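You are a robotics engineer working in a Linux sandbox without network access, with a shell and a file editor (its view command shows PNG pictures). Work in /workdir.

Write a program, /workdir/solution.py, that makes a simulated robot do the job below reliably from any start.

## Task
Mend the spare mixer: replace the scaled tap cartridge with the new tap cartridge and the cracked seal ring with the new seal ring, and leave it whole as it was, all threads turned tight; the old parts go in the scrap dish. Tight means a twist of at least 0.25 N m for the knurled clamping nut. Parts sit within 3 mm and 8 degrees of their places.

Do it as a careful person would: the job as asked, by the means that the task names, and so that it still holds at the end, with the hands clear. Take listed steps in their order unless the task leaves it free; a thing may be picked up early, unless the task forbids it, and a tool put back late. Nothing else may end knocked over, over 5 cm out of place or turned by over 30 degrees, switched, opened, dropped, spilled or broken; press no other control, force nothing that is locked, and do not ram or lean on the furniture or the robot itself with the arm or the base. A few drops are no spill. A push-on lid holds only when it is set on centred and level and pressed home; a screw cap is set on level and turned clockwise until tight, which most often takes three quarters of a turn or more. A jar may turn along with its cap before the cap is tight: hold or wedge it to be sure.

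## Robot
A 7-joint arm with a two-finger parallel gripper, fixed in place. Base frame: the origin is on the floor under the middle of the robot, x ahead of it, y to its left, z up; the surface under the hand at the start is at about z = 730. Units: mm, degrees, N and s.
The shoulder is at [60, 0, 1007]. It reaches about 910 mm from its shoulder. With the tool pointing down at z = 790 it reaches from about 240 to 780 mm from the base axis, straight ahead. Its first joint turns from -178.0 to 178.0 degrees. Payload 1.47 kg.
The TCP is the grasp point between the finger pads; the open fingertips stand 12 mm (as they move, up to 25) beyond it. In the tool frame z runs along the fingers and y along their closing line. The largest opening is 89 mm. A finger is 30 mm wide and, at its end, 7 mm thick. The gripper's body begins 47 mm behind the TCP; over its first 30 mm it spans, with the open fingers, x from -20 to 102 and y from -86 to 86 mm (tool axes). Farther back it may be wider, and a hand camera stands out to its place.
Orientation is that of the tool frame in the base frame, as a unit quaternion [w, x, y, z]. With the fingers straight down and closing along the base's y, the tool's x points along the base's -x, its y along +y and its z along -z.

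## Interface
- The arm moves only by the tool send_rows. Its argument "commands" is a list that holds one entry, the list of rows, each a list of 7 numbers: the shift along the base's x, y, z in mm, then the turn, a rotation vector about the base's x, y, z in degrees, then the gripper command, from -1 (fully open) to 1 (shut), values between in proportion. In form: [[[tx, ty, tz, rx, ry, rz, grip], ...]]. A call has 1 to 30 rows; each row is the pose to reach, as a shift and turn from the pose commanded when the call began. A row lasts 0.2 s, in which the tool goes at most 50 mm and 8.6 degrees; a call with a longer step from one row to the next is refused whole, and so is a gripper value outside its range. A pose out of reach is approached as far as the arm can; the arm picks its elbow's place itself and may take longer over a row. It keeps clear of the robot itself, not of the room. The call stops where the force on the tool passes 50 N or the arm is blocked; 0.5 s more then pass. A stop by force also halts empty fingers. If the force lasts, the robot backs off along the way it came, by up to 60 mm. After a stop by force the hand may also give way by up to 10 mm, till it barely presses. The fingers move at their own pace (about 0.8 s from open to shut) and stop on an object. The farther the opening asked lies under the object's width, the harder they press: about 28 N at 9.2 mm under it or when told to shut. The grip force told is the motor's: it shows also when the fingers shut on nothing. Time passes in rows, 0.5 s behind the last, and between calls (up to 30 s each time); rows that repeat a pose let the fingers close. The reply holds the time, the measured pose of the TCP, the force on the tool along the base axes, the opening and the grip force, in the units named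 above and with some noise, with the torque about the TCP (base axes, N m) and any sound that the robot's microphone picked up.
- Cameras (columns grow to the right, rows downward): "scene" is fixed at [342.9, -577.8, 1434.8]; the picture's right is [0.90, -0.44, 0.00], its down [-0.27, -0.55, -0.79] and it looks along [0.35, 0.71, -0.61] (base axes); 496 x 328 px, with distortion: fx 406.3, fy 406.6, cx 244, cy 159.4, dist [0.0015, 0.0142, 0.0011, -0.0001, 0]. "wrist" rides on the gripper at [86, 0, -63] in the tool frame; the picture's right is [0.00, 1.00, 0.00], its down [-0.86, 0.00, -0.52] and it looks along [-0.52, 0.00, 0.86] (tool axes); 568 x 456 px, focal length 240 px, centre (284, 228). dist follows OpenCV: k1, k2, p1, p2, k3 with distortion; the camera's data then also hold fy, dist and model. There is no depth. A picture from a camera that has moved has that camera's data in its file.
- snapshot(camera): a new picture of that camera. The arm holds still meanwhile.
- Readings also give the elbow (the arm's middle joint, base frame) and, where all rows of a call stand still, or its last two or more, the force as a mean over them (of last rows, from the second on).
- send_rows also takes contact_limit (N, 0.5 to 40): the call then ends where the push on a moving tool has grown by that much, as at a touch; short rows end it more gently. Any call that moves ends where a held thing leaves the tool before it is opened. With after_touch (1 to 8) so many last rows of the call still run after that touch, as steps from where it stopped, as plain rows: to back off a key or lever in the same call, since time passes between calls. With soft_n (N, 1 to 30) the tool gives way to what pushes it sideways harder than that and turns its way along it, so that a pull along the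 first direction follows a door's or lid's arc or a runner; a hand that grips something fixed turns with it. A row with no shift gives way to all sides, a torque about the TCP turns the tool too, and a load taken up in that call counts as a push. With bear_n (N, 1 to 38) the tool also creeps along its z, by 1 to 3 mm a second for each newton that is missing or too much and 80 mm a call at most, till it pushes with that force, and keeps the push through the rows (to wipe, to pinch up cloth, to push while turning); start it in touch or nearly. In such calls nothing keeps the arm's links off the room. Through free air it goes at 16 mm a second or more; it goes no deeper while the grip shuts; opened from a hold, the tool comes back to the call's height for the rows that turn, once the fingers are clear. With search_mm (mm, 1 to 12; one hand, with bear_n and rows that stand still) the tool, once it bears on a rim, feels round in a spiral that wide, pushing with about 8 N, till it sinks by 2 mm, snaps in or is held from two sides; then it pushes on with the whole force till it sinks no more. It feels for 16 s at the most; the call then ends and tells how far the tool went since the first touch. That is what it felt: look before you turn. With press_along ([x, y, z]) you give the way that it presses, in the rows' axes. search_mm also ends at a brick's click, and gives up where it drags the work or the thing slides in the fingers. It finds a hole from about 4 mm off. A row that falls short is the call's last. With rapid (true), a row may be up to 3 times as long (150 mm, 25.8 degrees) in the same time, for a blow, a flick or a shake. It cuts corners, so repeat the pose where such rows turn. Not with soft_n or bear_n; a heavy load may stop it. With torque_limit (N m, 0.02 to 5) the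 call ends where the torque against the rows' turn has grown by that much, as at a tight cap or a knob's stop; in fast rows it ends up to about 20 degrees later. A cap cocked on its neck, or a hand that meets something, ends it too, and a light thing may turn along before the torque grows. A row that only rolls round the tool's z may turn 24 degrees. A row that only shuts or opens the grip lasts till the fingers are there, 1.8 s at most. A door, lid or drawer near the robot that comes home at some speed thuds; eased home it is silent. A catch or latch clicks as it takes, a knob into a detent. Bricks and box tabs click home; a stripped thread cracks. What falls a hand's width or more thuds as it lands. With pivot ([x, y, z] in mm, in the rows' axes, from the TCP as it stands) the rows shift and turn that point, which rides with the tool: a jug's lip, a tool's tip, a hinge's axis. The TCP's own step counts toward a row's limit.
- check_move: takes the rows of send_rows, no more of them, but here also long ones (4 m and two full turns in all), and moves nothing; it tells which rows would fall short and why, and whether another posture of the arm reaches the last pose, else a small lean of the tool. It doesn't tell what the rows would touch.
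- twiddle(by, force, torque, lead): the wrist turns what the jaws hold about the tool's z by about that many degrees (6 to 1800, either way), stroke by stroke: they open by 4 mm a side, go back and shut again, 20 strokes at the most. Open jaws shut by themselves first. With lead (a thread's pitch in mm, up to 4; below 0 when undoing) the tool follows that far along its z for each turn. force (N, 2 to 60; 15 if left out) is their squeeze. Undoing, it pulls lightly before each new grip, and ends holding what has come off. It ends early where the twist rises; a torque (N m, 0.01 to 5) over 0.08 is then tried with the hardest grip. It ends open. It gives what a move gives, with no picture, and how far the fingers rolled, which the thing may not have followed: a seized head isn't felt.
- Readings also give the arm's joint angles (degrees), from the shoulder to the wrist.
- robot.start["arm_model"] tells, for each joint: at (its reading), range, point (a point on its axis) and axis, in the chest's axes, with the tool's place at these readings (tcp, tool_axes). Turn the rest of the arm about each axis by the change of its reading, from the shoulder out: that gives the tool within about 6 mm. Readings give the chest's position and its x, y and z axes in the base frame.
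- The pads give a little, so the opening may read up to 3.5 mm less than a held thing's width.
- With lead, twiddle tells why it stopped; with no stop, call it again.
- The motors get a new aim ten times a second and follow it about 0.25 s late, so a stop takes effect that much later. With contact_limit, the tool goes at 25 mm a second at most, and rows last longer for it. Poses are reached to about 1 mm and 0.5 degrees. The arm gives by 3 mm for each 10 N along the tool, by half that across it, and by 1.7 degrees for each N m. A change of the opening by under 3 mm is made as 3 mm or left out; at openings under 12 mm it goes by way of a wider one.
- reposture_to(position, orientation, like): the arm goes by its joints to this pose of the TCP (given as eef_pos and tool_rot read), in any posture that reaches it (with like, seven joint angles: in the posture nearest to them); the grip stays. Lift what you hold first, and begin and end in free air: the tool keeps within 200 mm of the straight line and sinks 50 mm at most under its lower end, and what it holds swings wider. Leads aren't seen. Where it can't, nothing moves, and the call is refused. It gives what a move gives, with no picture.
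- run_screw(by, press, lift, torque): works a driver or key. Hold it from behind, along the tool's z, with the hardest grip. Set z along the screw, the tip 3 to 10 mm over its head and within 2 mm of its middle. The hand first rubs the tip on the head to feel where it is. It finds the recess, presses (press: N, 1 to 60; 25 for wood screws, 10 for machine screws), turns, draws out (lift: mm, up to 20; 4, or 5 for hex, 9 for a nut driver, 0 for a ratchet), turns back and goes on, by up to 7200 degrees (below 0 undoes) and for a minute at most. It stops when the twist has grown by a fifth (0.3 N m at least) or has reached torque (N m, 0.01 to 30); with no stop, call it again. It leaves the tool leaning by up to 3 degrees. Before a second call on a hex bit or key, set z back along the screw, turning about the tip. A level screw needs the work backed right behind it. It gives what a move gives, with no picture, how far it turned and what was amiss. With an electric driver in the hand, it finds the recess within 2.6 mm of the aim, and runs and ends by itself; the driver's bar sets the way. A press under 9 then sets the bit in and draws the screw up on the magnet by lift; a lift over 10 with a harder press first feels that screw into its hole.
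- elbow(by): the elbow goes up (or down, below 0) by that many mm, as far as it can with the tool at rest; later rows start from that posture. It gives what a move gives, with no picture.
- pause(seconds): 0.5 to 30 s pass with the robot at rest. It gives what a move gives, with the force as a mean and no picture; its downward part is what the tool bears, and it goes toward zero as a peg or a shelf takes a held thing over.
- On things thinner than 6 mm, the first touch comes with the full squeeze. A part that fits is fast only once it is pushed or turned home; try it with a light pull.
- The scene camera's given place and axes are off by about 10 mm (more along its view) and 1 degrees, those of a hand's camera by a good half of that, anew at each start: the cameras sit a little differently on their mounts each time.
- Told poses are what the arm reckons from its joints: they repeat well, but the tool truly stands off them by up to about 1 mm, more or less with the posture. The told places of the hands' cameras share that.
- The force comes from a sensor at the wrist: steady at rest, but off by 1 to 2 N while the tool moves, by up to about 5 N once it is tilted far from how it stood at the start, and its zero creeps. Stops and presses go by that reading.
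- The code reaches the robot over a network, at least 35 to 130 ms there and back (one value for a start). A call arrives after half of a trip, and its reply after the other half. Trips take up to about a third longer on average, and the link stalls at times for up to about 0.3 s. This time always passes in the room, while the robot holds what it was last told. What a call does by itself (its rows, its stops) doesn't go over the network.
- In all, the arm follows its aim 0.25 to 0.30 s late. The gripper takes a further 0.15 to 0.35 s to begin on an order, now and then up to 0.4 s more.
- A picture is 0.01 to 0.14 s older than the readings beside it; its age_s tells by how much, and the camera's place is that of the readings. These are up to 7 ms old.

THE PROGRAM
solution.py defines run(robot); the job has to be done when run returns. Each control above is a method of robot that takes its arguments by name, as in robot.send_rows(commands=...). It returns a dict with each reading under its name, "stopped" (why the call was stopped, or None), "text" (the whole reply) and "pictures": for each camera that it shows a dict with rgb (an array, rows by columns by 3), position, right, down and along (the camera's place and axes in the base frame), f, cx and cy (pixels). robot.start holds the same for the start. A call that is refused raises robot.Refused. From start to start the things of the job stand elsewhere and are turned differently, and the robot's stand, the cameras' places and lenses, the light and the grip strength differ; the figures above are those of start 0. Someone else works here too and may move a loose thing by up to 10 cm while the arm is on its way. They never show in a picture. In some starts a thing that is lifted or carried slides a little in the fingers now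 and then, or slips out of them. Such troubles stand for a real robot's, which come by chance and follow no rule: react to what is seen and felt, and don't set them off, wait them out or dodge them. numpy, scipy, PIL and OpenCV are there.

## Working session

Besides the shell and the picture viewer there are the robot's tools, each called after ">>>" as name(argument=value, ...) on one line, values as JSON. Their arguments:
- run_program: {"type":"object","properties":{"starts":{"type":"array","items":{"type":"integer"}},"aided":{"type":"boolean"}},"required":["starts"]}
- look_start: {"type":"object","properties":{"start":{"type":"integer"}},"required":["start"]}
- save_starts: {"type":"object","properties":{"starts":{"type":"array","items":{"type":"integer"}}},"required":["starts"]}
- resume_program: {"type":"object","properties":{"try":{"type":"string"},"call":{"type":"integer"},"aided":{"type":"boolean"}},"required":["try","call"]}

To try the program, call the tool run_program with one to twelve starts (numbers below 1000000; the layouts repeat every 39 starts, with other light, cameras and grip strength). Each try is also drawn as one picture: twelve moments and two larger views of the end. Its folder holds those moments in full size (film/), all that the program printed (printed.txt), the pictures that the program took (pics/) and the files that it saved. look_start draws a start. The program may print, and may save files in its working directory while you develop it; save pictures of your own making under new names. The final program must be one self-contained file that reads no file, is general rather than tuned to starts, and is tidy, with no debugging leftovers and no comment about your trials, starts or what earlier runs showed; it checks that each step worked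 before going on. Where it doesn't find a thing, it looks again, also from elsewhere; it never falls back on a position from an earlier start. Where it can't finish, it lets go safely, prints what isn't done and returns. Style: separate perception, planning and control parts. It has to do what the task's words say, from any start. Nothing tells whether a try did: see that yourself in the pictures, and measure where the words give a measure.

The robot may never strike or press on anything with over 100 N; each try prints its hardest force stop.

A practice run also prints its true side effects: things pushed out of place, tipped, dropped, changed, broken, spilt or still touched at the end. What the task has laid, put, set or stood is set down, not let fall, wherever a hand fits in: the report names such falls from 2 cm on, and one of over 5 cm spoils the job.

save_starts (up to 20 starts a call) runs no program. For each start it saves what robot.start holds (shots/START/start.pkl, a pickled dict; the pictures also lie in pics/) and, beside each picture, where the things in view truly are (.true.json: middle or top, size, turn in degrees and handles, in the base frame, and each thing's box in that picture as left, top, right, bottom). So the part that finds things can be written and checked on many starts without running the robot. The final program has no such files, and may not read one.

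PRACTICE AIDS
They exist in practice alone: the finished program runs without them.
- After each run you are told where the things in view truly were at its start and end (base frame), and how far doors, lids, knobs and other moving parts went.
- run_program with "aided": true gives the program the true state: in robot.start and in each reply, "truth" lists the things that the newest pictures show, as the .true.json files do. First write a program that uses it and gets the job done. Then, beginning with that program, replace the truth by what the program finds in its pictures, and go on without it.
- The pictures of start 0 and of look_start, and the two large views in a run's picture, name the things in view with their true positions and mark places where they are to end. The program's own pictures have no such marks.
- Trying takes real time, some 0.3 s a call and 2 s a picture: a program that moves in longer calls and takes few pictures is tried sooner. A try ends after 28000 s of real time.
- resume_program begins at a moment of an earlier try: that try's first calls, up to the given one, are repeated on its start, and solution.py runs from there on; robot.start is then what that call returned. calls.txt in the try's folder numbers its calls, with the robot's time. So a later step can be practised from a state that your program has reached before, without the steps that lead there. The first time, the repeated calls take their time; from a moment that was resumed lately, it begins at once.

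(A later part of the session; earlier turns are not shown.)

```bash
cd /workdir && wc -l src/*.py && cat src/0_head.py src/1_geometry.py src/2_shapes.py
```

```text
    20 src/0_head.py
   238 src/1_geometry.py
   327 src/2_shapes.py
   445 src/3_perception.py
   386 src/4_planning.py
   112 src/5_control.py
   416 src/6_skills.py
   308 src/7_job.py
  2252 total
"""Mend a mixer tap: strip it, renew its cartridge and seal ring, and put it together again.

The parts of this file: geometry, the things, perception, planning, control, the skills that join
those three, and the job.  Units are mm, degrees, N and N m.  A pose is a 4 x 4 matrix in the
robot's base frame.
"""
import contextlib
import copy
import itertools
import re
from collections import namedtuple

import cv2
import numpy as np
from scipy.spatial import ConvexHull
from scipy.spatial.transform import Rotation


class Trouble(Exception):
    """A step did not work out."""


# =====================================================================================
# Geometry
# =====================================================================================

UP = np.array([0.0, 0.0, 1.0])


def wrap(angle):
    return (angle + 180.0) % 360.0 - 180.0


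def unit(vector):
    vector = np.asarray(vector, float)
    return vector / np.maximum(np.linalg.norm(vector, axis=-1, keepdims=True), 1e-9)


def heading(vector):
    return float(np.degrees(np.arctan2(vector[1], vector[0])))


def level(angle):
    """The level unit vector with this heading."""
    return np.array([np.cos(np.radians(angle)), np.sin(np.radians(angle)), 0.0])


def shift(x, y=0.0, z=0.0):
    pose = np.eye(4)
    pose[:3, 3] = x if np.ndim(x) else (x, y, z)
    return pose


def turn(x, y=0.0, z=0.0):
    """The pose that turns by this rotation vector."""
    pose = np.eye(4)
    pose[:3, :3] = cv2.Rodrigues(np.radians(np.array(x if np.ndim(x) else (x, y, z), float)))[0]
    return pose


def upright(x, y, z, yaw=0.0):
    return shift(x, y, z) @ turn(0, 0, yaw)


def inverse(pose):
    result = np.eye(4)
    result[:3, :3] = pose[:3, :3].T
    result[:3, 3] = -pose[:3, :3].T @ pose[:3, 3]
    return result


def apply(pose, points):
    return np.asarray(points, float) @ pose[:3, :3].T + pose[:3, 3]


def turn_between(start, end):
    """The rotation vector, in base axes, that turns one pose into the other."""
    return Rotation.from_matrix(end[:3, :3] @ start[:3, :3].T).as_rotvec(degrees=True)


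def turned_about(pose, point, vector):
    return shift(point) @ turn(vector) @ shift(-np.asarray(point)) @ pose


def tilt_of(pose):
    return float(np.degrees(np.arccos(np.clip(pose[2, 2], -1.0, 1.0))))


def apart(one, other):
    return float(np.linalg.norm(one[:3, 3] - other[:3, 3]))


def is_near(one, other, distance, angle):
    return apart(one, other) < distance and np.linalg.norm(turn_between(one, other)) < angle


class Lathe:
    """A solid of revolution about its z axis, from a closed outline of (radius, z) corners."""

    CELL = 0.25

    def __init__(self, outline, rims=(), flanks=(), bends=(), pose=None):
        """Rims list the corners that show as edges; flanks and bends the sides and rounded corners
        that do so where the sight grazes them."""
        self.outline = np.array(outline, float)
        self.rims, self.flanks, self.bends = rims, flanks, bends
        self.pose = np.eye(4) if pose is None else pose
        self.radius = self.outline[:, 0].max()
        self.low, self.high = self.outline[:, 1].min(), self.outline[:, 1].max()
        both = np.vstack([self.outline, self.outline[::-1] * (-1, 1)]) - (0, self.low)
        cells = np.round(both / self.CELL).astype(np.int32) + 4
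        solid = np.zeros((cells[:, 1].max() + 5, cells[:, 0].max() + 5), np.uint8)
        count = len(self.outline)
        cv2.fillPoly(solid, [cells[:count]], 1)
        cv2.fillPoly(solid, [cells[count:]], 1)
        self.solid = cv2.erode(solid, np.ones((5, 5), np.uint8)) > 0

    def edges(self, eye, step):
        points, tangents = [np.empty((0, 3))], [np.empty((0, 3))]
        for index in (*self.rims, *self.bends):
            radius, z = self.outline[index]
            angle = np.linspace(0, 2 * np.pi, max(12, int(2 * np.pi * radius / step)), False)
            if index in self.bends:
                outward = eye[0] * np.cos(angle) + eye[1] * np.sin(angle) - radius
                before, after = (rise * outward - widening * (eye[2] - z)
                                 for widening, rise in np.diff(self.outline[index - 1:index + 2], axis=0))
                angle = angle[before * after < 0]
            cos, sin = np.cos(angle), np.sin(angle)
            points.append(np.c_[radius * cos, radius * sin, 0 * cos + z])
            tangents.append(np.c_[-sin, cos, 0 * cos])
        for index in self.flanks:
            (r0, z0), (r1, z1) = self.outline[index], self.outline[index + 1]
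            grazing = (r0 + (r1 - r0) / (z1 - z0) * (eye[2] - z0)) / max(np.hypot(*eye[:2]), 1e-6)
            if abs(grazing) < 0.98:
                for side in (-1, 1):
                    out = level(heading(eye) + side * np.degrees(np.arccos(grazing)))
                    line = sample_line(out * r0 + UP * z0, out * r1 + UP * z1, step)
                    points.append(line[0])
                    tangents.append(line[1])
        return np.vstack(points), np.vstack(tangents)

    def hides(self, points, eye):
        reach = np.array([self.radius, self.radius])
        near, far = crossing(points, eye, np.r_[-reach, self.low], np.r_[reach, self.high])
        hidden = far > near
        share = near[hidden, None] + (far - near)[hidden, None] * np.linspace(0.01, 0.99, 36)
        spots = points[hidden, None] + (eye - points[hidden])[:, None] * share[..., None]
        column = np.round(np.hypot(spots[..., 0], spots[..., 1]) / self.CELL).astype(int) + 4
        row = np.round((spots[..., 2] - self.low) / self.CELL).astype(int) + 4
        hidden[hidden] = self.solid[row, np.minimum(column, self.solid.shape[1] - 1)].any(axis=1)
        return hidden

    def distance(self, points):
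        """The distance to the cylinder that holds the solid, below zero inside."""
        side = np.hypot(points[:, 0], points[:, 1]) - self.radius
        end = np.maximum(self.low - points[:, 2], points[:, 2] - self.high)
        return np.hypot(side.clip(0), end.clip(0)) + np.maximum(side, end).clip(None, 0)

    def skin(self, step):
        """Points all over the cylinder that holds the solid."""
        angle = np.linspace(0, 2 * np.pi, int(2 * np.pi * self.radius / step) + 4, False)
        return np.array([(self.radius * np.cos(a), self.radius * np.sin(a), z)
                         for z in spread_over(self.low, self.high, step) for a in angle])


class Block:
    """A box between two corners; of its edges, those of the named kinds show."""

    def __init__(self, low, high, shown=("top", "sides", "foot"), pose=None):
        self.low, self.high = np.minimum(low, high) * 1.0, np.maximum(low, high) * 1.0
        self.shown = shown
        self.pose = np.eye(4) if pose is None else pose

    def edges(self, eye, step):
        (x0, y0, z0), (x1, y1, z1) = self.low, self.high
        corners = [(x0, y0), (x1, y0), (x1, y1), (x0, y1), (x0, y0)]
        lines = [(np.empty((0, 3)), np.empty((0, 3)))]
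        for one, other in zip(corners, corners[1:]):
            ends = {"top": ((*one, z1), (*other, z1)), "foot": ((*one, z0), (*other, z0)),
                    "sides": ((*one, z0), (*one, z1))}
            lines += [sample_line(*ends[kind], step) for kind in self.shown]
        return np.vstack([line[0] for line in lines]), np.vstack([line[1] for line in lines])

    def hides(self, points, eye):
        near, far = crossing(points, eye, self.low + 0.3, self.high - 0.3)
        return far > near

    def distance(self, points):
        outside = np.maximum(self.low - points, points - self.high)
        return np.linalg.norm(outside.clip(0), axis=1) + outside.max(axis=1).clip(None, 0)

    def skin(self, step):
        axes = [spread_over(low, high, step) for low, high in zip(self.low, self.high)]
        points = np.stack(np.meshgrid(*axes), axis=-1).reshape(-1, 3)
        return points[((points == self.low) | (points == self.high)).any(axis=1)]


def spread_over(low, high, step):
    return np.linspace(low, high, int(np.ceil((high - low) / step)) + 1)


def placed(shape, pose):
    solids = [copy.copy(solid) for solid in shape]
    for solid in solids:
        solid.pose = pose @ solid.pose
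    return solids


def circles(*outline):
    """Points round the z axis at each radius and height."""
    return np.array([radius * level(angle) + UP * z for radius, z in outline for angle in range(0, 360, 20)])


def lattice(xs, ys, zs):
    return np.array(list(itertools.product(xs, ys, zs)), float)


def skin_of(shape, step):
    return np.vstack([apply(solid.pose, solid.skin(step)) for solid in shape])


def sample_line(start, end, step):
    """Evenly spread points of a line, and its direction at each."""
    start, end = np.array(start, float), np.array(end, float)
    count = int(round(np.linalg.norm(end - start) / step))
    share = (np.arange(count) + 0.5) / max(count, 1)
    return start + share[:, None] * (end - start), np.tile(unit(end - start), (count, 1))


def crossing(points, eye, low, high):
    """Where the sight lines from the points (0) to the eye (1) enter and leave a box."""
    ray = eye - points
    ray = np.where(np.abs(ray) < 1e-9, 1e-9, ray)
    one, other = (low - points) / ray, (high - points) / ray
    return (np.maximum(np.minimum(one, other).max(axis=1), 0.0),
            np.minimum(np.maximum(one, other).min(axis=1), 1.0))


def hidden_by(things, points, eye):
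    """Which points the eye can't see behind the things, each a shape with its pose."""
    hidden = np.zeros(len(points), bool)
    for shape, pose in things:
        for solid in shape:
            back = inverse(pose @ solid.pose)
            hidden[~hidden] = solid.hides(apply(back, points[~hidden]), apply(back, eye))
    return hidden


def visible_edges(shape, pose, eye, step, others=()):
    """Points on a shape's edges that the eye sees, and their directions, in the shape's frame."""
    points, tangents = [], []
    for solid in shape:
        spots, along = solid.edges(apply(inverse(pose @ solid.pose), eye), step)
        points.append(apply(solid.pose, spots))
        tangents.append(along @ solid.pose[:3, :3].T)
    points, tangents = np.vstack(points), np.vstack(tangents)
    seen = ~hidden_by([(shape, pose), *others], apply(pose, points), eye)
    return points[seen], tangents[seen]


# =====================================================================================
# The things: a part's frame lies in the middle of its underside, x towards the spout
# =====================================================================================

TABLE = 730.0
DISH_FLOOR = 4.0
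NECK_TOP = 118.0
SHOULDER = 38.0
THREAD_PITCH = 1.5
CARD_LEAN = 26.8
SHOULDER_AT = np.array([60.0, 0.0, 1007.0])


def rod(radius, length, pose, **edges):
    return Lathe([(0, 0), (radius, 0), (radius, length), (0, length)], pose=pose, **edges)


def mixer_shape():
    solids = [Block((-47.5, -40, 35), (47.5, 40, 38.6), ("top",)),
              rod(26.2, 7, shift(0, 0, 39), rims=(2,)),
              rod(22, 56, shift(0, 0, 46)),
              Lathe([(0, 102), (20, 102), (20, NECK_TOP), (18, NECK_TOP), (18, 103), (0, 103)], (3,)),
              rod(10.5, 146, shift(12, 0, 70.5) @ turn(0, 77, 0), flanks=(1,)),
              rod(13, 44, shift(167, 0, 69))]
    for side in (-1, 1):
        solids += [Block((44 * side, -40, 0), (47.5 * side, 40, 38.6), ("sides", "foot")),
                   Block((47.5 * side, -12.2, 0), (70 * side, 12.2, 1.8), ("top",))]
    return solids


def handle_shape():
    dots = [rod(2.7, 1, shift(4, side, 25), rims=(2,)) for side in (-6, 6)]
    return [Lathe([(0, 0), (21.9, 0), (21.9, 19), (21, 24.6), (12, 25.5), (0, 25.5)], (1, 3), (1,)),
            Block((20, -7.8, 14), (100, 7.8, 20.3), ("top",)), *dots]


def dome_shape():
    return [Lathe([(24, 0), (26.6, 0), (26.6, 24), (25, 32), (21.5, 38), (15, 41), (13.4, 41),
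                   (13.4, 38), (24, 28)], (0, 1, 6), (1, 2, 3), (2, 3, 4, 5))]


def nut_shape():
    return [Lathe([(20, 0), (23.4, 0), (23.3, 23), (12.6, 23), (12.6, 19), (20, 19)], (0, 1, 2, 3), (1,))]


def cartridge_shape():
    """Body, neck, square stem, and last the rib that keys it."""
    return [rod(17.3, SHOULDER, np.eye(4), rims=(1, 2), flanks=(1,)),
            rod(12, 12, shift(0, 0, SHOULDER), rims=(1, 2), flanks=(1,)),
            Block((-4.5, -4.5, 50), (4.5, 4.5, 68), ("top", "sides")),
            Block((-2.7, -19.3, 19), (2.7, -17, SHOULDER))]


def ring_shape():
    return [Lathe([(20.4, 0), (23.6, 0), (23.6, 8), (20.4, 8)], (0, 1, 2, 3), (1,))]


def dish_shape():
    solids = [Block((-80, -60, 0), (80, 60, DISH_FLOOR), ())]
    for side in (-1, 1):
        solids += [Block((-80, 57.5 * side, 0), (80, 60 * side, 27.5), ("top",)),
                   Block((77.5 * side, -60, 0), (80 * side, 60, 27.5), ("top",))]
    return solids


def card_shape():
    """The instruction card: its frame lies in the middle of its lower edge, x towards its back."""
    lean = turn(0, CARD_LEAN, 0)
    return [Block((0, -210, 0), (0.7, 210, 297), pose=lean),
            Block((0, -201, 9), (0.7, 201, 288), pose=lean),
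            Block((0.7, -205, 30), (60, 205, 290), (), lean)]


def fingertip(opening):
    """How far the fingertips stand beyond the TCP."""
    return float(np.interp(opening, (0, 20, 35, 45, 55, 70, 89), (24.2, 25.1, 24.4, 23.5, 21.9, 18.7, 12)))


def finger_shape(opening):
    half, tip = opening / 2, fingertip(opening)
    return [Block((-15, side * half, tip - near), (15, side * (half + thickness), tip - far))
            for side in (-1, 1) for thickness, near, far in ((7, 0, 11), (14, 11, tip + 47))]


def palm_shape(opening):
    """The hand behind its fingers: body, side plate, wrist, and the knuckles at this opening."""
    knuckle, depth = 53 + 0.4 * opening, -42 - 0.33 * opening
    return [Block((-25, -54, -47), (32, 54, -85)), Block((-37, -53, -85), (38, 53, -190)),
            Block((-58, -40, -85), (-33, 40, -123)), rod(42, 100, shift(0, 0, -290)),
            *(Block((-8, side * inner, depth + low), (8, side * outer, depth - 12))
              for side in (-1, 1)
              for inner, outer, low in ((opening / 2, knuckle - 18, 28), (45, knuckle, 8)))]


def blind_shape(opening):
    """What hides the scene from the hand's camera, with some to spare round the knuckles."""
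    depth = -42 - 0.33 * opening
    return finger_shape(opening) + [Block((-12, side * opening / 2, depth + 38), (12, side * 130, depth - 12))
                                    for side in (-1, 1)] + palm_shape(opening)[:1]


def camera_shape():
    return [Block((76, -16, -66), (112, 16, -103)), Block((38, -6, -90), (80, 6, -130))]


# How the fingers take a part: the opening in the hold and on the way in, the height over its
# underside of upright fingertips and of a slanting pinch, the hand's turns about its axis, the
# slants in which it can be fitted and those in which it can be moved at all, how far beside its
# axis the hand is, and how near the fingers come to the floor.
SLANTS = (30, -30, 45, -45)
ANY_SLANT = tuple(range(-165, 181, 15))
Grip = namedtuple("Grip", "width opening tips pinch spins fitting moving aside floor",
                  defaults=((0,), ANY_SLANT, 0.0, 2.0))
ALL_ROUND = tuple(range(0, 360, 15))
SIDES = (0, 90, 180, 270)


def within(span):
    """The hand's turns that bring the closing line so near to the part's y axis."""
    return tuple(spin for spin in ALL_ROUND if abs(wrap(2 * spin)) <= 2 * span)


HANDLE_GRIP = Grip(44, 64, 3, 12, within(30))
DOME_GRIP = Grip(52.6, 72, 5.5, 16, ALL_ROUND)
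NUT_GRIP = Grip(47, 64, 4.5, 12, ALL_ROUND)
BODY_GRIP = Grip(34.7, 54, 29, 24, tuple(spin + 90 for spin in within(45)))
STEM_GRIP = Grip(9.4, 26, 52, 59, SIDES, (0,), (0, 15, -15, *SLANTS))
ROUND_GRIP = Grip(47.4, 62, 1.5, 4, ALL_ROUND)
# An empty ring gives way, so it is taken by its wall.  A whole finger would wedge in its bore:
# the hand slants and dips only a corner in.
WALL_GRIP = Grip(5.6, 22, 0, 3, ALL_ROUND, (18, -18), (18, -18, *SLANTS), 20.7, 0.5)


# How a ring can rest round a standing cartridge: its tilt, how far aside and how high its middle is,
# and how readily that is believed.  It is hooked on the shoulder or the rib, lies on the mixer's
# neck, or lies on the floor.
Perch = namedtuple("Perch", "tilt aside height odds")
HANGING = Perch(33, 4, 31.5, 1.0)
HOOKED = (HANGING, Perch(24, 3, 30, 0.9), Perch(17, 6, 38, 0.9), Perch(2, 8, 42, 0.9))
ON_NECK = (Perch(14, 2, 25, 0.9), Perch(0, 0, 30, 0.8))
ON_FLOOR = (Perch(0, 1.5, 4, 1.0),)


def perched(cartridge, direction, perch=HANGING):
    """The pose of a ring that hangs down from a cartridge in this direction."""
    return (upright(*cartridge[:3, 3], direction) @ shift(perch.aside, 0, perch.height)
            @ turn(0, perch.tilt, 0) @ shift(0, 0, -4))


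def ring_height(ring, cartridge):
    """How far up a standing cartridge the top of a ring's bore is; None if the ring is not round it."""
    if ring.pose is None or cartridge.pose is None or tilt_of(cartridge.pose) > 20:
        return None
    middle = apply(inverse(cartridge.pose), ring.middle)
    return middle[2] + 20.4 * np.sin(np.radians(tilt_of(ring.pose))) if np.hypot(*middle[:2]) < 15 else None


class Thing:
    """Something on the table, with the pose that it is believed to have (None if unknown)."""

    def __init__(self, name, shape, colour, face=(), grips=(), seat=None, period=360, tumbles=()):
        """The face is a set of points that show the colour, and the seat is its height in the mixer.

        Its outline repeats with the period as it turns.  The tumbles are the turns that lay it in
        the other ways in which it can rest.
        """
        self.name, self.shape, self.colour, self.face = name, shape, colour, face
        self.grips, self.seat = grips, seat
        self.skin = skin_of(shape, 8)
        self.centre = (self.skin.min(axis=0) + self.skin.max(axis=0)) / 2
        self.radius = float(np.linalg.norm(self.skin - self.centre, axis=1).max())
        self.round = all(isinstance(solid, Lathe) for solid in shape)
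        self.period = 1 if self.round else period
        self.standing, *self.tumbled = (self.laid(vector) for vector in ((0, 0, 0), *tumbles))
        self.pose = self.last_place = None

    def laid(self, vector):
        """Its pose over a point of the table when it is turned like this."""
        pose = turn(vector) @ shift(0, 0, -self.centre[2])
        return shift(0, 0, -apply(pose, self.skin)[:, 2].min()) @ pose

    def yaws(self, pose):
        """The turns about the vertical in which it looks different when it lies like this."""
        if 10 < tilt_of(pose) < 170:
            return range(-180, 180, 12)
        return range(-(self.period // 20) * 10, (self.period + 1) // 2, 10)

    @property
    def middle(self):
        return apply(self.pose, self.centre)

    @property
    def points(self):
        return apply(self.pose, self.skin)


def gaps(points, things, limit):
    """Each point's distance to the nearest of the things, up to a limit."""
    gap = np.full(len(points), float(limit))
    for thing in things:
        near = np.flatnonzero(((points - thing.middle) ** 2).sum(axis=1) < (thing.radius + limit) ** 2)
        for solid in thing.shape if len(near) else ():
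            local = apply(inverse(thing.pose @ solid.pose), points[near])
            gap[near] = np.minimum(gap[near], solid.distance(local))
    return gap


class World:
    """All that is known of the table and of what is on it."""

    def __init__(self):
        stand = lattice((-40, -32, 32, 40), (-32, -16, 0, 16, 32), (38.6,))
        paper = apply(turn(0, CARD_LEAN, 0), lattice((0,), range(-195, 196, 30), (15, 50, 90)))
        tray = lattice(range(-66, 67, 22), range(-45, 46, 18), (DISH_FLOOR,))
        rubber = circles((22, 0), (23.6, 4), (22, 8))
        on_side, on_head = (0, 90, 0), (0, 180, 0)
        keyed = dict(grips=[BODY_GRIP, STEM_GRIP], seat=92, period=90, tumbles=[(-90, 0, 0)])
        self.mixer = Thing("mixer", mixer_shape(), "blue", stand)
        self.card = Thing("card", card_shape(), "grey", paper)
        self.dish = Thing("scrap dish", dish_shape(), "red", tray, period=180)
        self.handle = Thing("handle", handle_shape(), "grey", circles((10, 25.5), (18, 25)),
                            [HANDLE_GRIP], 146, tumbles=[on_head])
        self.dome = Thing("dome cover", dome_shape(), "grey", circles((16, 40.6), (20, 38.7)),
                          [DOME_GRIP], 104, tumbles=[on_side, on_head])
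        self.nut = Thing("clamping nut", nut_shape(), "brass", circles((23.4, 12), (18, 23)),
                         [NUT_GRIP], 111, tumbles=[on_side, on_head])
        self.old_cartridge = Thing("scaled cartridge", cartridge_shape(), "plain", **keyed)
        self.new_cartridge = Thing("new cartridge", cartridge_shape(), "blue",
                                   circles((17.3, 30), (15, SHOULDER)), **keyed)
        self.old_ring = Thing("cracked ring", ring_shape(), "plain", (), [WALL_GRIP], 102)
        self.new_ring = Thing("new ring", ring_shape(), "dark", rubber, [WALL_GRIP], 102)
        self.things = list(vars(self).values())
        outer = [solid for part in (self.dome, self.handle)
                 for solid in placed(part.shape, shift(0, 0, part.seat))]
        self.whole = Thing("whole mixer", mixer_shape() + outer, "blue", stand)
        self.rim = None
        self.astray = set()
        self.mistakes = []

    def assembled_at(self, pose):
        self.mixer.pose = pose
        for part in (self.handle, self.dome, self.nut, self.old_ring, self.old_cartridge):
            self.note_seated(part)

    def note_seated(self, part):
        part.pose = None
        self.place(part, self.seat(part))

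    def place(self, thing, pose):
        """Note where a thing is.  It has turned no more than it must have; a dish takes its contents along."""
        if thing.pose is not None and max(tilt_of(pose), tilt_of(thing.pose)) < 45:
            turned = wrap(heading(pose[:3, 0]) - heading(thing.pose[:3, 0]))
            pose = pose @ turn(0, 0, -thing.period * round(turned / thing.period))
        if thing is self.dish and thing.pose is not None:
            for part in filter(self.in_dish, self.known(thing)):
                self.place(part, pose @ inverse(thing.pose) @ part.pose)
        thing.pose, thing.last_place = pose, apply(pose, thing.centre)
        self.astray.discard(thing)

    def doubt(self, part, pose):
        """Note that a part has to be looked for, which was last at this pose."""
        self.place(part, pose)
        self.astray.add(part)

    def partner(self, ring):
        """The cartridge that a ring goes with; None for other things."""
        return {self.old_ring: self.old_cartridge, self.new_ring: self.new_cartridge}.get(ring)

    def known(self, *left_out):
        return [thing for thing in self.things if thing.pose is not None and thing not in left_out]

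    def around(self, *left_out):
        """The shapes and poses of the other things."""
        return [(thing.shape, thing.pose) for thing in self.known(*left_out)]

    def seat(self, part):
        return self.mixer.pose @ shift(0, 0, part.seat)

    def is_seated(self, part):
        return part.pose is not None and apart(part.pose, self.seat(part)) < 4 and tilt_of(part.pose) < 8

    def off_axis(self, point):
        """The level distance from the mixer's axis."""
        return float(np.linalg.norm((point - self.mixer.pose[:3, 3])[:2]))

    def on_mixer(self, thing):
        if thing is self.mixer or thing.pose is None:
            return thing is self.mixer
        return self.off_axis(thing.pose[:3, 3]) < 40 and thing.pose[2, 3] > TABLE + 80

    def stack(self):
        """The mixer and the parts that are on it."""
        return [thing for thing in self.known() if self.on_mixer(thing)]

    def loose(self):
        return [thing for thing in self.known(self.card) if not self.on_mixer(thing)]

    def in_dish(self, thing):
        return thing.pose is not None and self.within_dish(thing.middle) > 3 and thing.middle[2] < TABLE + 60

    def within_dish(self, points):
        """How far inside the dish's walls the points are, seen from above."""
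        if self.dish.pose is None:
            return np.full(np.shape(points)[:-1], -np.inf)
        return ((77.5, 57.5) - np.abs(apply(inverse(self.dish.pose), points)[..., :2])).min(axis=-1)

    def within_table(self, points):
        """How far the points are inside that part of the table which is about within reach."""
        inside = -(points[..., :2] @ self.rim[:, :2].T + self.rim[:, 2]).max(axis=-1)
        return np.minimum(inside, 930 - np.linalg.norm((points - SHOULDER_AT)[..., :2], axis=-1))

    def floor_at(self, point):
        return TABLE + DISH_FLOOR * float(self.within_dish(point) > 0)

    def has_room(self, thing, pose):
        """Whether a thing can lie like this: on the table, not inside another, and not ruled out."""
        middle = apply(pose, thing.centre)
        if sum(other is thing and is_near(pose, false, 12, 15) for other, false in self.mistakes) > 1:
            return False
        rings, cartridges = (self.old_ring, self.new_ring), (self.old_cartridge, self.new_cartridge)
        nested = rings if thing in cartridges else cartridges if thing in rings else ()
        others = [other for other in self.known(thing, *nested)
                  if not (thing is self.dish and self.in_dish(other))]
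        return (self.within_table(middle) > (150 if thing is self.whole else 0)
                and gaps(apply(pose, thing.skin), others, 1).min() > -5 and gaps(middle[None], others, 1)[0] > -3)
```

```bash
cd /workdir && cat src/4_planning.py
```

```text
# =====================================================================================
# Planning
# =====================================================================================

DOWN = np.diag([-1.0, 1.0, -1.0, 1.0])
UPPER_ARM, FOREARM, FOREARM_CRANK, WRIST_OFFSET, TOOL_LENGTH = 297.7, 351.2, 12.7, 76.0, 247.0
ROOMY = 15.0
CRUISE_HEIGHT = 80.0
RING_DEPTH, RING_DROP = 8.0, 6.0

Posture = namedtuple("Posture", "wrist stretch bend roll")


def posture(tool):
    """How the arm stands at a tool pose with its elbow up: the wrist's place, bend and roll."""
    along = tool[:3, 2]
    flange = tool[:3, 3] - TOOL_LENGTH * along - SHOULDER_AT
    outward = forearm = level(heading(flange))
    for _ in range(6):
        aside = unit(forearm - along * (forearm @ along))
        wrist = flange - WRIST_OFFSET * aside
        stretch = float(np.linalg.norm(wrist))
        cosine = (FOREARM ** 2 + stretch ** 2 - UPPER_ARM ** 2) / (2 * FOREARM * stretch)
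        slope = np.arcsin(wrist[2] / stretch) - np.arccos(min(cosine, 1.0)) - np.radians(FOREARM_CRANK)
        forearm = level(heading(wrist)) * np.cos(slope) + UP * np.sin(slope)
    bend = np.degrees(np.arccos(np.clip(forearm @ along, -1, 1))) if aside @ outward > 0 else 0.0
    return Posture(wrist + SHOULDER_AT, stretch, bend, heading((aside @ tool[:3, 0], -aside @ tool[:3, 1])))


def reachable(tool, slack=0.0):
    """Whether the arm takes this pose well inside its limits; slack 1 uses up the margins."""
    arm = posture(tool)
    return (200 < arm.stretch < 638 + 7 * slack and arm.bend > 22 - 10 * slack
            and abs(arm.roll) < 150 + 30 * slack)


def pulled_in(tool):
    """The pose moved towards the robot as far as its reach needs."""
    for _ in range(60):
        if posture(tool).stretch < 637:
            break
        tool = shift(-5 * level(heading(tool[:3, 3] - SHOULDER_AT))) @ tool
    return tool


def lean_and_yaw(tool):
    """A tool's turn as a lean (a level rotation vector) after a yaw from pointing straight down."""
    along = tool[:3, 2]
    lean = unit(np.cross(along, UP)) * np.degrees(np.arccos(np.clip(-along[2], -1, 1)))
    return lean, heading(-(turn(-lean) @ tool)[:3, 0])


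def lean_of(tool):
    return 180 - tilt_of(tool)


def line(start, end, roll=None, step=25.0, turning=8.0):
    """The poses of a straight move; given the wrist's roll, it turns the way that the wrist can."""
    (lean, yaw), (last_lean, last_yaw) = lean_and_yaw(start), lean_and_yaw(end)
    swing = wrap(heading(end[:3, 3] - SHOULDER_AT) - heading(start[:3, 3] - SHOULDER_AT))
    natural = 0.0 if roll is None else roll - posture(end).roll + swing
    twist = natural + wrap(last_yaw - yaw - natural)
    count = max(apart(start, end) / step, (abs(twist) + np.linalg.norm(last_lean - lean)) / turning, 1)
    return [shift(start[:3, 3] + share * (end - start)[:3, 3]) @ turn(lean + share * (last_lean - lean))
            @ turn(0, 0, yaw + share * twist) @ DOWN
            for share in np.linspace(0, 1, int(np.ceil(count)) + 1)[1:]]


def hand_points(opening, load=()):
    """Points all over the hand and its load, each a thing with its pose in the hand."""
    return np.vstack([skin_of(finger_shape(opening), 8), skin_of(palm_shape(opening) + camera_shape(), 15),
                      *(apply(hold, thing.skin) for thing, hold in load)])


def clearance(tools, hand, things):
    """For each tool pose, the room between the things and the hand or the wrist."""
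    points = np.vstack([apply(tool, hand) for tool in tools])
    wrists = np.array([posture(tool).wrist for tool in tools])
    return np.minimum(gaps(points, things, 25).reshape(len(tools), -1).min(axis=1),
                      gaps(wrists, things, 90) - 65)


def lowest(tool, hand):
    return float(apply(tool, hand)[:, 2].min())


def raised(tool, z):
    return pulled_in(shift(0, 0, max(z - tool[2, 3], 0)) @ tool)


def way_out(tool, hand, things):
    """The pose, near this one, from which the hand can go straight up; None if it is shut in."""
    need = min(ROOMY, clearance([tool], hand, things)[0]) - 2
    shifts = [0 * UP, -50 * tool[:3, 2], -100 * tool[:3, 2] if lean_of(tool) > 5 else 0 * UP,
              *(3 * UP + reach * level(angle) for reach in (20, 50, 100) for angle in range(0, 360, 30))]
    best = None, min(need, 2.0)
    for vector in shifts:
        free = shift(vector) @ tool
        path = line(tool, free, step=10) + line(free, raised(free, TABLE + 260), step=15)
        room = clearance(path, hand, things).min()
        if room > best[1] and reachable(free, 1.0):
            if room >= need:
                return free
            best = free, room
    return best[0]


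def route(start, roll, goal, hand, things):
    """The legs of a move that keeps clear of the things: straight if short, else up and over."""
    ends = clearance([start, goal], hand, things)
    direct = line(start, goal, roll, 10)
    if (np.linalg.norm((goal - start)[:2, 3]) < 30 and all(reachable(tool, 1.0) for tool in direct)
            and clearance(direct, hand, things).min() >= min(ROOMY, *ends) - 2
            and min(lowest(tool, hand) for tool in direct) > min(lowest(start, hand), lowest(goal, hand)) - 1):
        return [line(start, goal, roll)]
    out, back = way_out(start, hand, things), way_out(goal, hand, things)
    if out is not None and back is not None:
        for z in np.arange(min(out[2, 3], back[2, 3]), TABLE + 450, 20):
            high, far = raised(out, z), raised(back, z)
            cruise = [high] + line(high, far, roll, 15)
            if (min(lowest(tool, hand) for tool in cruise) >= TABLE + CRUISE_HEIGHT
                    and all(reachable(tool, 1.0) for tool in cruise[1:])
                    and clearance(cruise, hand, things).min() >= ROOMY - 2):
                legs = [(start, out), (out, high), (high, far, roll), (far, back, None, 14), (back, goal, None, 14)]
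                return [line(*leg) for leg in legs if not np.allclose(leg[0], leg[1], atol=1e-3)]
    raise Trouble("there is no free way for the hand")


def high_lookout(bearing, roll):
    """A pose close to the robot and high over the table, with the wrist at this roll."""
    return shift(380 * level(bearing) + UP * (TABLE + 370)) @ turn(0, 0, bearing - roll - 180) @ DOWN


def low_lookout(tool, hand, things):
    """The pose on the way out from this one where the hand is just above all loose things."""
    out = way_out(tool, hand, things)
    if out is None:
        raise Trouble("there is no free way for the hand")
    return raised(out, out[2, 3] + TABLE + CRUISE_HEIGHT - lowest(out, hand))


def over_stack(tool, load, world):
    """The pose straight over this one at which the load is clear of the mixer."""
    top = max(thing.points[:, 2].max() for thing in world.stack())
    return shift(0, 0, max(0.0, top + 16 - min(lowest(tool @ hold, thing.skin) for thing, hold in load))) @ tool


def hunting_grounds(thing, world):
    """Where to look for a missing thing: places, each with a distance and bearings to look from."""
    mixer = world.mixer.pose[:3, 3]
    if thing.last_place is not None:
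        for bearing in (-70, 70):
            yield np.r_[thing.last_place[:2], TABLE + 20], 250, (bearing,)
    places = mixer + grid(400, 200)
    reach = np.linalg.norm((places - SHOULDER_AT)[:, :2], axis=1)
    places = places[(reach > 300) & (reach < 760) & (world.within_table(places) > 90)]
    for place in sorted(places, key=lambda place: np.linalg.norm(place - mixer)):
        yield place, 280, (-80, 80)


def viewpoint(points, distance, mount, hand, things, cost):
    """The tool pose with the least cost from which the camera sees the points, about so far off."""
    target, options = points.mean(axis=0), []
    others = [(thing.shape, thing.pose) for thing in things]
    for yaw in range(0, 360, 15):
        tool = turn(0, 0, yaw) @ DOWN
        tool = pulled_in(shift(target - apply(tool @ mount, (0, 0, distance))) @ tool)
        for _ in range(12):
            if clearance([tool], hand, things)[0] >= ROOMY:
                break
            tool = raised(tool, tool[2, 3] + 20)
        camera = tool @ mount
        local = apply(inverse(camera), points)
        seen = (np.abs(local[:, :2]) < local[:, 2:] * (1.05, 0.85)).all(axis=1)
        seen &= ~hidden_by([(blind_shape(89), tool), *others], points, camera[:3, 3])
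        if reachable(tool):
            options.append((cost(tool, camera[:3, 3] - target) + 300 * (1 - seen.mean()), yaw, tool))
    if not options:
        raise Trouble("there is no place to look from")
    return min(options)[2]


def hand_on(grip, spin, pitch=0.0):
    """The tool's pose in the frame of a part that it holds."""
    pinch, inset = (grip.tips, 0.0) if pitch == 0 else (grip.pinch, min(grip.pinch - 2.5, 9.0))
    return (turn(0, 0, spin) @ shift(0, grip.aside, pinch) @ turn(0, pitch, 0) @ DOWN
            @ shift(0, 0, inset - fingertip(grip.width)))


def holding_of(part, grip, tool):
    """The tool's pose in the frame of a part.

    The frame of a round part that is tumbled or taken by its wall is first turned to the hand.
    """
    holding = inverse(part.pose) @ tool
    if grip.aside or part.round and tilt_of(part.pose) > 30:
        return turn(0, 0, 90 - heading(holding[:3, 1])) @ holding
    return holding


def hold_of(part, grip, tool):
    """The part's pose in the hand once the fingers have drawn it to their middle."""
    hold = inverse(holding_of(part, grip, tool))
    return shift(0, -grip.aside - apply(hold, (0, 0, grip.pinch))[1], 0) @ hold


def kept_off_floor(tool, grip, floor):
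    """The pose moved so that a leaning finger's lower corner stays off the floor."""
    fingers = skin_of(finger_shape(grip.width), 30)
    if lowest(tool, fingers) < floor + grip.floor:
        tool = tool @ shift(np.sign(tool[2, 0]) * min(13.0, lean_of(tool) / 3), 0, 0)
    return shift(0, 0, max(0.0, floor + grip.floor - lowest(tool, fingers))) @ tool


def backed_off(tool, part, grip):
    """The pose along the tool's axis at which the fingertips are clear of the part."""
    nearest = apply(inverse(tool), part.points)[:, 2].min()
    return tool @ shift(0, 0, min(0.0, nearest - fingertip(grip.opening) - 14))


def is_handy(tool):
    """Whether the hand can work like this on the table: not too flat, and with its fingers side by side."""
    return lean_of(tool) < 66 and abs(tool[2, 1]) < 0.35


def strain(tool, room):
    """A cost for a tool pose: little room, lean, a wrist rolled far, and an arm near its limits."""
    return (2 * max(0.0, 14 - room) + 10 * max(0.0, 4 - room) + 0.4 * lean_of(tool)
            + (posture(tool).roll / 60) ** 2 + 25 * (not reachable(tool)))


def grasps(part, grip, pitches, world):
    """The tool poses that can take the part as it lies, each with its cost, best first."""
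    fixed = world.on_mixer(part)
    floor = world.floor_at(part.middle)
    things = world.known(*world.stack()) if fixed else world.known(part)
    hand, options = hand_points(grip.opening), []
    for spin, pitch in itertools.product(grip.spins, pitches):
        holding = hand_on(grip, spin, pitch)
        ideal = part.pose @ (kept_off_floor(holding, grip, 0) if is_handy(holding) else holding)
        if not is_handy(ideal):
            continue
        tool = kept_off_floor(ideal, grip, floor)
        entry = backed_off(tool, part, grip)
        if (tool[2, 3] - ideal[2, 3] < 16 and lowest(tool, hand) > floor - 1
                and reachable(tool, 0.6) and reachable(entry, 0.8)):
            room = room_for(line(entry, tool, step=20) + [entry], hand, things, world)
            if room > 1.5:
                options.append((strain(tool, room) + 200 * abs(tool[2, 1]), tool))
    return sorted(options, key=lambda option: option[0])


def room_for(tools, hand, things, world):
    """The least clearance at these poses, where the dish's floor counts as a floor."""
    lift = shift(0, 0, 0 if world.within_dish(tools[0][:3, 3]) < -20 else 6)
    return clearance([lift @ tool for tool in tools], hand, things).min()


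def transfer(part, goals, world):
    """The best way to take the part and bring it to one of the goals, which come with their costs.

    Gives the grip and the tool pose that takes it, or None.
    """
    best, fitting = (np.inf, None), any(pose[2, 3] > TABLE + 80 for _, pose in goals)
    for rank, grip in enumerate(part.grips if tilt_of(part.pose) < 30 else part.grips[:1]):
        options = [(cost + 15 * rank, tool, holding_of(part, grip, tool))
                   for cost, tool in grasps(part, grip, grip.fitting if fitting else grip.moving, world)]
        options = [option for option in options if any(is_handy(goal @ option[2]) for _, goal in goals[:1])]
        for cost, tool, holding in options[:60]:
            if cost < best[0]:
                extra, goal = best_goal(part, grip, holding, goals, world, best[0] - cost)
                if goal is not None:
                    best = cost + extra - 1, (grip, tool)
    return best[1]


def best_goal(part, grip, holding, goals, world, limit=np.inf):
    """Of the goals, the one that is best reached with the tool so posed in the part's frame."""
    hand, best, tried = hand_points(grip.opening), (limit, None), 0
    for cost, goal in goals:
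        tool = goal @ holding
        if cost >= best[0] or tried > 40:
            break
        if (is_handy(tool) and cost + strain(tool, ROOMY) < best[0] and reachable(tool, 0.3)
                and reachable(shift(0, 0, 45) @ tool, 0.6)
                and lowest(tool, hand) > world.floor_at(goal[:3, 3]) - 1):
            tried += 1
            things = world.known(part, *(world.stack() if goal[2, 3] > TABLE + 80 else ()))
            room = room_for([tool, tool @ shift(0, 0, -30)], hand, things, world)
            if room > 4 and cost + strain(tool, room) < best[0]:
                best = cost + strain(tool, room), goal
    return best


def free_spots(part, world, rest):
    """Poses for the part on the open table, each with its cost, best first."""
    mixer = world.mixer.pose[:3, 3]
    places = mixer + grid(400, 25)
    reach = np.linalg.norm((places - SHOULDER_AT)[:, :2], axis=1)
    things = world.known(part)
    room = np.minimum(gaps(places + 20 * UP, things, 120), gaps(places + 100 * UP, things, 120))
    costs = 0.1 * np.linalg.norm(places - mixer, axis=1) + 0.4 * (100 - room).clip(0)
    usable = np.flatnonzero((reach > 330) & (reach < 660) & (room > 65) & (world.within_table(places) > 90))
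    options = []
    for index in usable[np.argsort(costs[usable])][:25]:
        for yaw in range(0, 360, 30):
            pose = upright(*places[index], yaw) @ rest
            options.append((costs[index] + 0.5 * (70 - gaps(apply(pose, part.skin[::5]), things, 70).min()), pose))
    return sorted(options, key=lambda option: option[0])


def dish_spots(part, world, rest):
    """Poses for the part in the dish, each with its cost, best first."""
    options, things = [], world.known(part, world.dish)
    for x, y, yaw in itertools.product(range(-45, 46, 15), range(-24, 25, 12), range(0, 360, 30)):
        pose = world.dish.pose @ upright(x, y, DISH_FLOOR, yaw) @ rest
        points = apply(pose, part.skin[::3])
        inside, room = world.within_dish(points).min(), gaps(points, things, 60).min()
        if inside > 6 and room > 5:
            options.append((0.4 * (40 - min(inside, 40)) + 0.3 * (60 - room), pose))
    return sorted(options, key=lambda option: option[0])


def turned_round(pose):
    """A round part's goal in all its turns."""
    return [(0.0, pose @ turn(0, 0, yaw)) for yaw in range(0, 360, 15)]


def levelling(ring, cartridge, bottom, things, margin):
    """How to take a hanging ring from outside, level it and lower it round its cartridge.

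    Gives the cost and the tool's poses: to come in, to take it, and on the way down to the height
    of its underside at the bottom; or None if that leaves less room than the margin.
    """
    ring = ring @ turn(180, 0, 0) @ shift(0, 0, -8) if ring[2, 2] < 0 else ring
    middle, tilt, axis = apply(ring, (0, 0, 4)), tilt_of(ring), apply(cartridge, (0, -0.7, 0))
    direction = heading(ring[:3, 2]) if tilt > 10 else heading(middle - axis)
    squared = turn(unit(np.cross(UP, ring[:3, 2])) * tilt) @ turn(0, 0, direction)
    clear = max(middle[2] + 2.5, axis[2] + SHOULDER + 6) if tilt > 10 or middle[2] > axis[2] + SHOULDER else middle[2] + 3
    flat = turn(0, 0, direction)
    stations = [shift(middle) @ squared, shift(middle + 2.5 * UP) @ squared, shift(*middle[:2], clear) @ flat,
                shift(*axis[:2], clear) @ flat, shift(*axis[:2], bottom + 4) @ flat]
    hand, options = hand_points(ROUND_GRIP.opening), []
    ways = [(spin, 1) for spin in (within(15) if tilt > 10 else ALL_ROUND)]
    for spin, pitch in ways + list(itertools.product((0, 180), (0, 0.5))):
        holding = (turn(0, -pitch * tilt, 0) @ turn(0, 0, spin) @ DOWN
                   @ shift(0, 0, RING_DEPTH - fingertip(ROUND_GRIP.width)))
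        tools = [station @ holding for station in stations]
        tools.insert(0, tools[0] @ shift(0, 0, -45))
        if all(reachable(tool, 1 - margin / 6) for tool in tools):
            room = clearance(tools[:-1] + [shift(0, 0, 10) @ tools[-1]], hand, things).min()
            if room > margin:
                options.append((strain(tools[1], room) + strain(tools[-1], room) + 3 * pitch
                                + 6 * (tilt > 10 and spin % 180 > 0), len(options), tools))
    return (min(options)[0], min(options)[2]) if options else None


def unhooking_spots(cartridge, rider, world):
    """Where to stand a cartridge so that the ring that rides on it can be led down; best first."""
    options, things = [], world.known()
    for extra, spots in ((0, dish_spots(cartridge, world, cartridge.standing)[:120]),
                         (80, free_spots(cartridge, world, cartridge.standing)[:48])):
        for cost, pose in spots:
            plans = list(itertools.takewhile(bool, (
                levelling(pose @ turn(0, 0, swing) @ rider, pose, pose[2, 3] + RING_DROP, things, 6)
                for swing in (-12, 12))))
            if len(plans) == 2:
                options.append((extra + cost + max(plan[0] for plan in plans), pose))
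    return sorted(options, key=lambda option: option[0])


def hooking_spots(cartridge, world):
    """Where on a fitted cartridge's shoulder a ring can be laid by its wall; best first.

    The ring lies to one side, which leaves room for the finger that is inside it.
    """
    options, things = [], world.known(cartridge, world.new_ring)
    for side in (0, 90, 180):
        pose = cartridge.pose @ turn(0, 0, side - 90) @ shift(0, 7.3, SHOULDER)
        plan = levelling(perched(cartridge.pose, heading(pose[:3, 1])), cartridge.pose,
                         world.seat(world.new_ring)[2, 3], things, 6)
        if plan:
            options.append((plan[0], pose))
    return sorted(options, key=lambda option: option[0])
```

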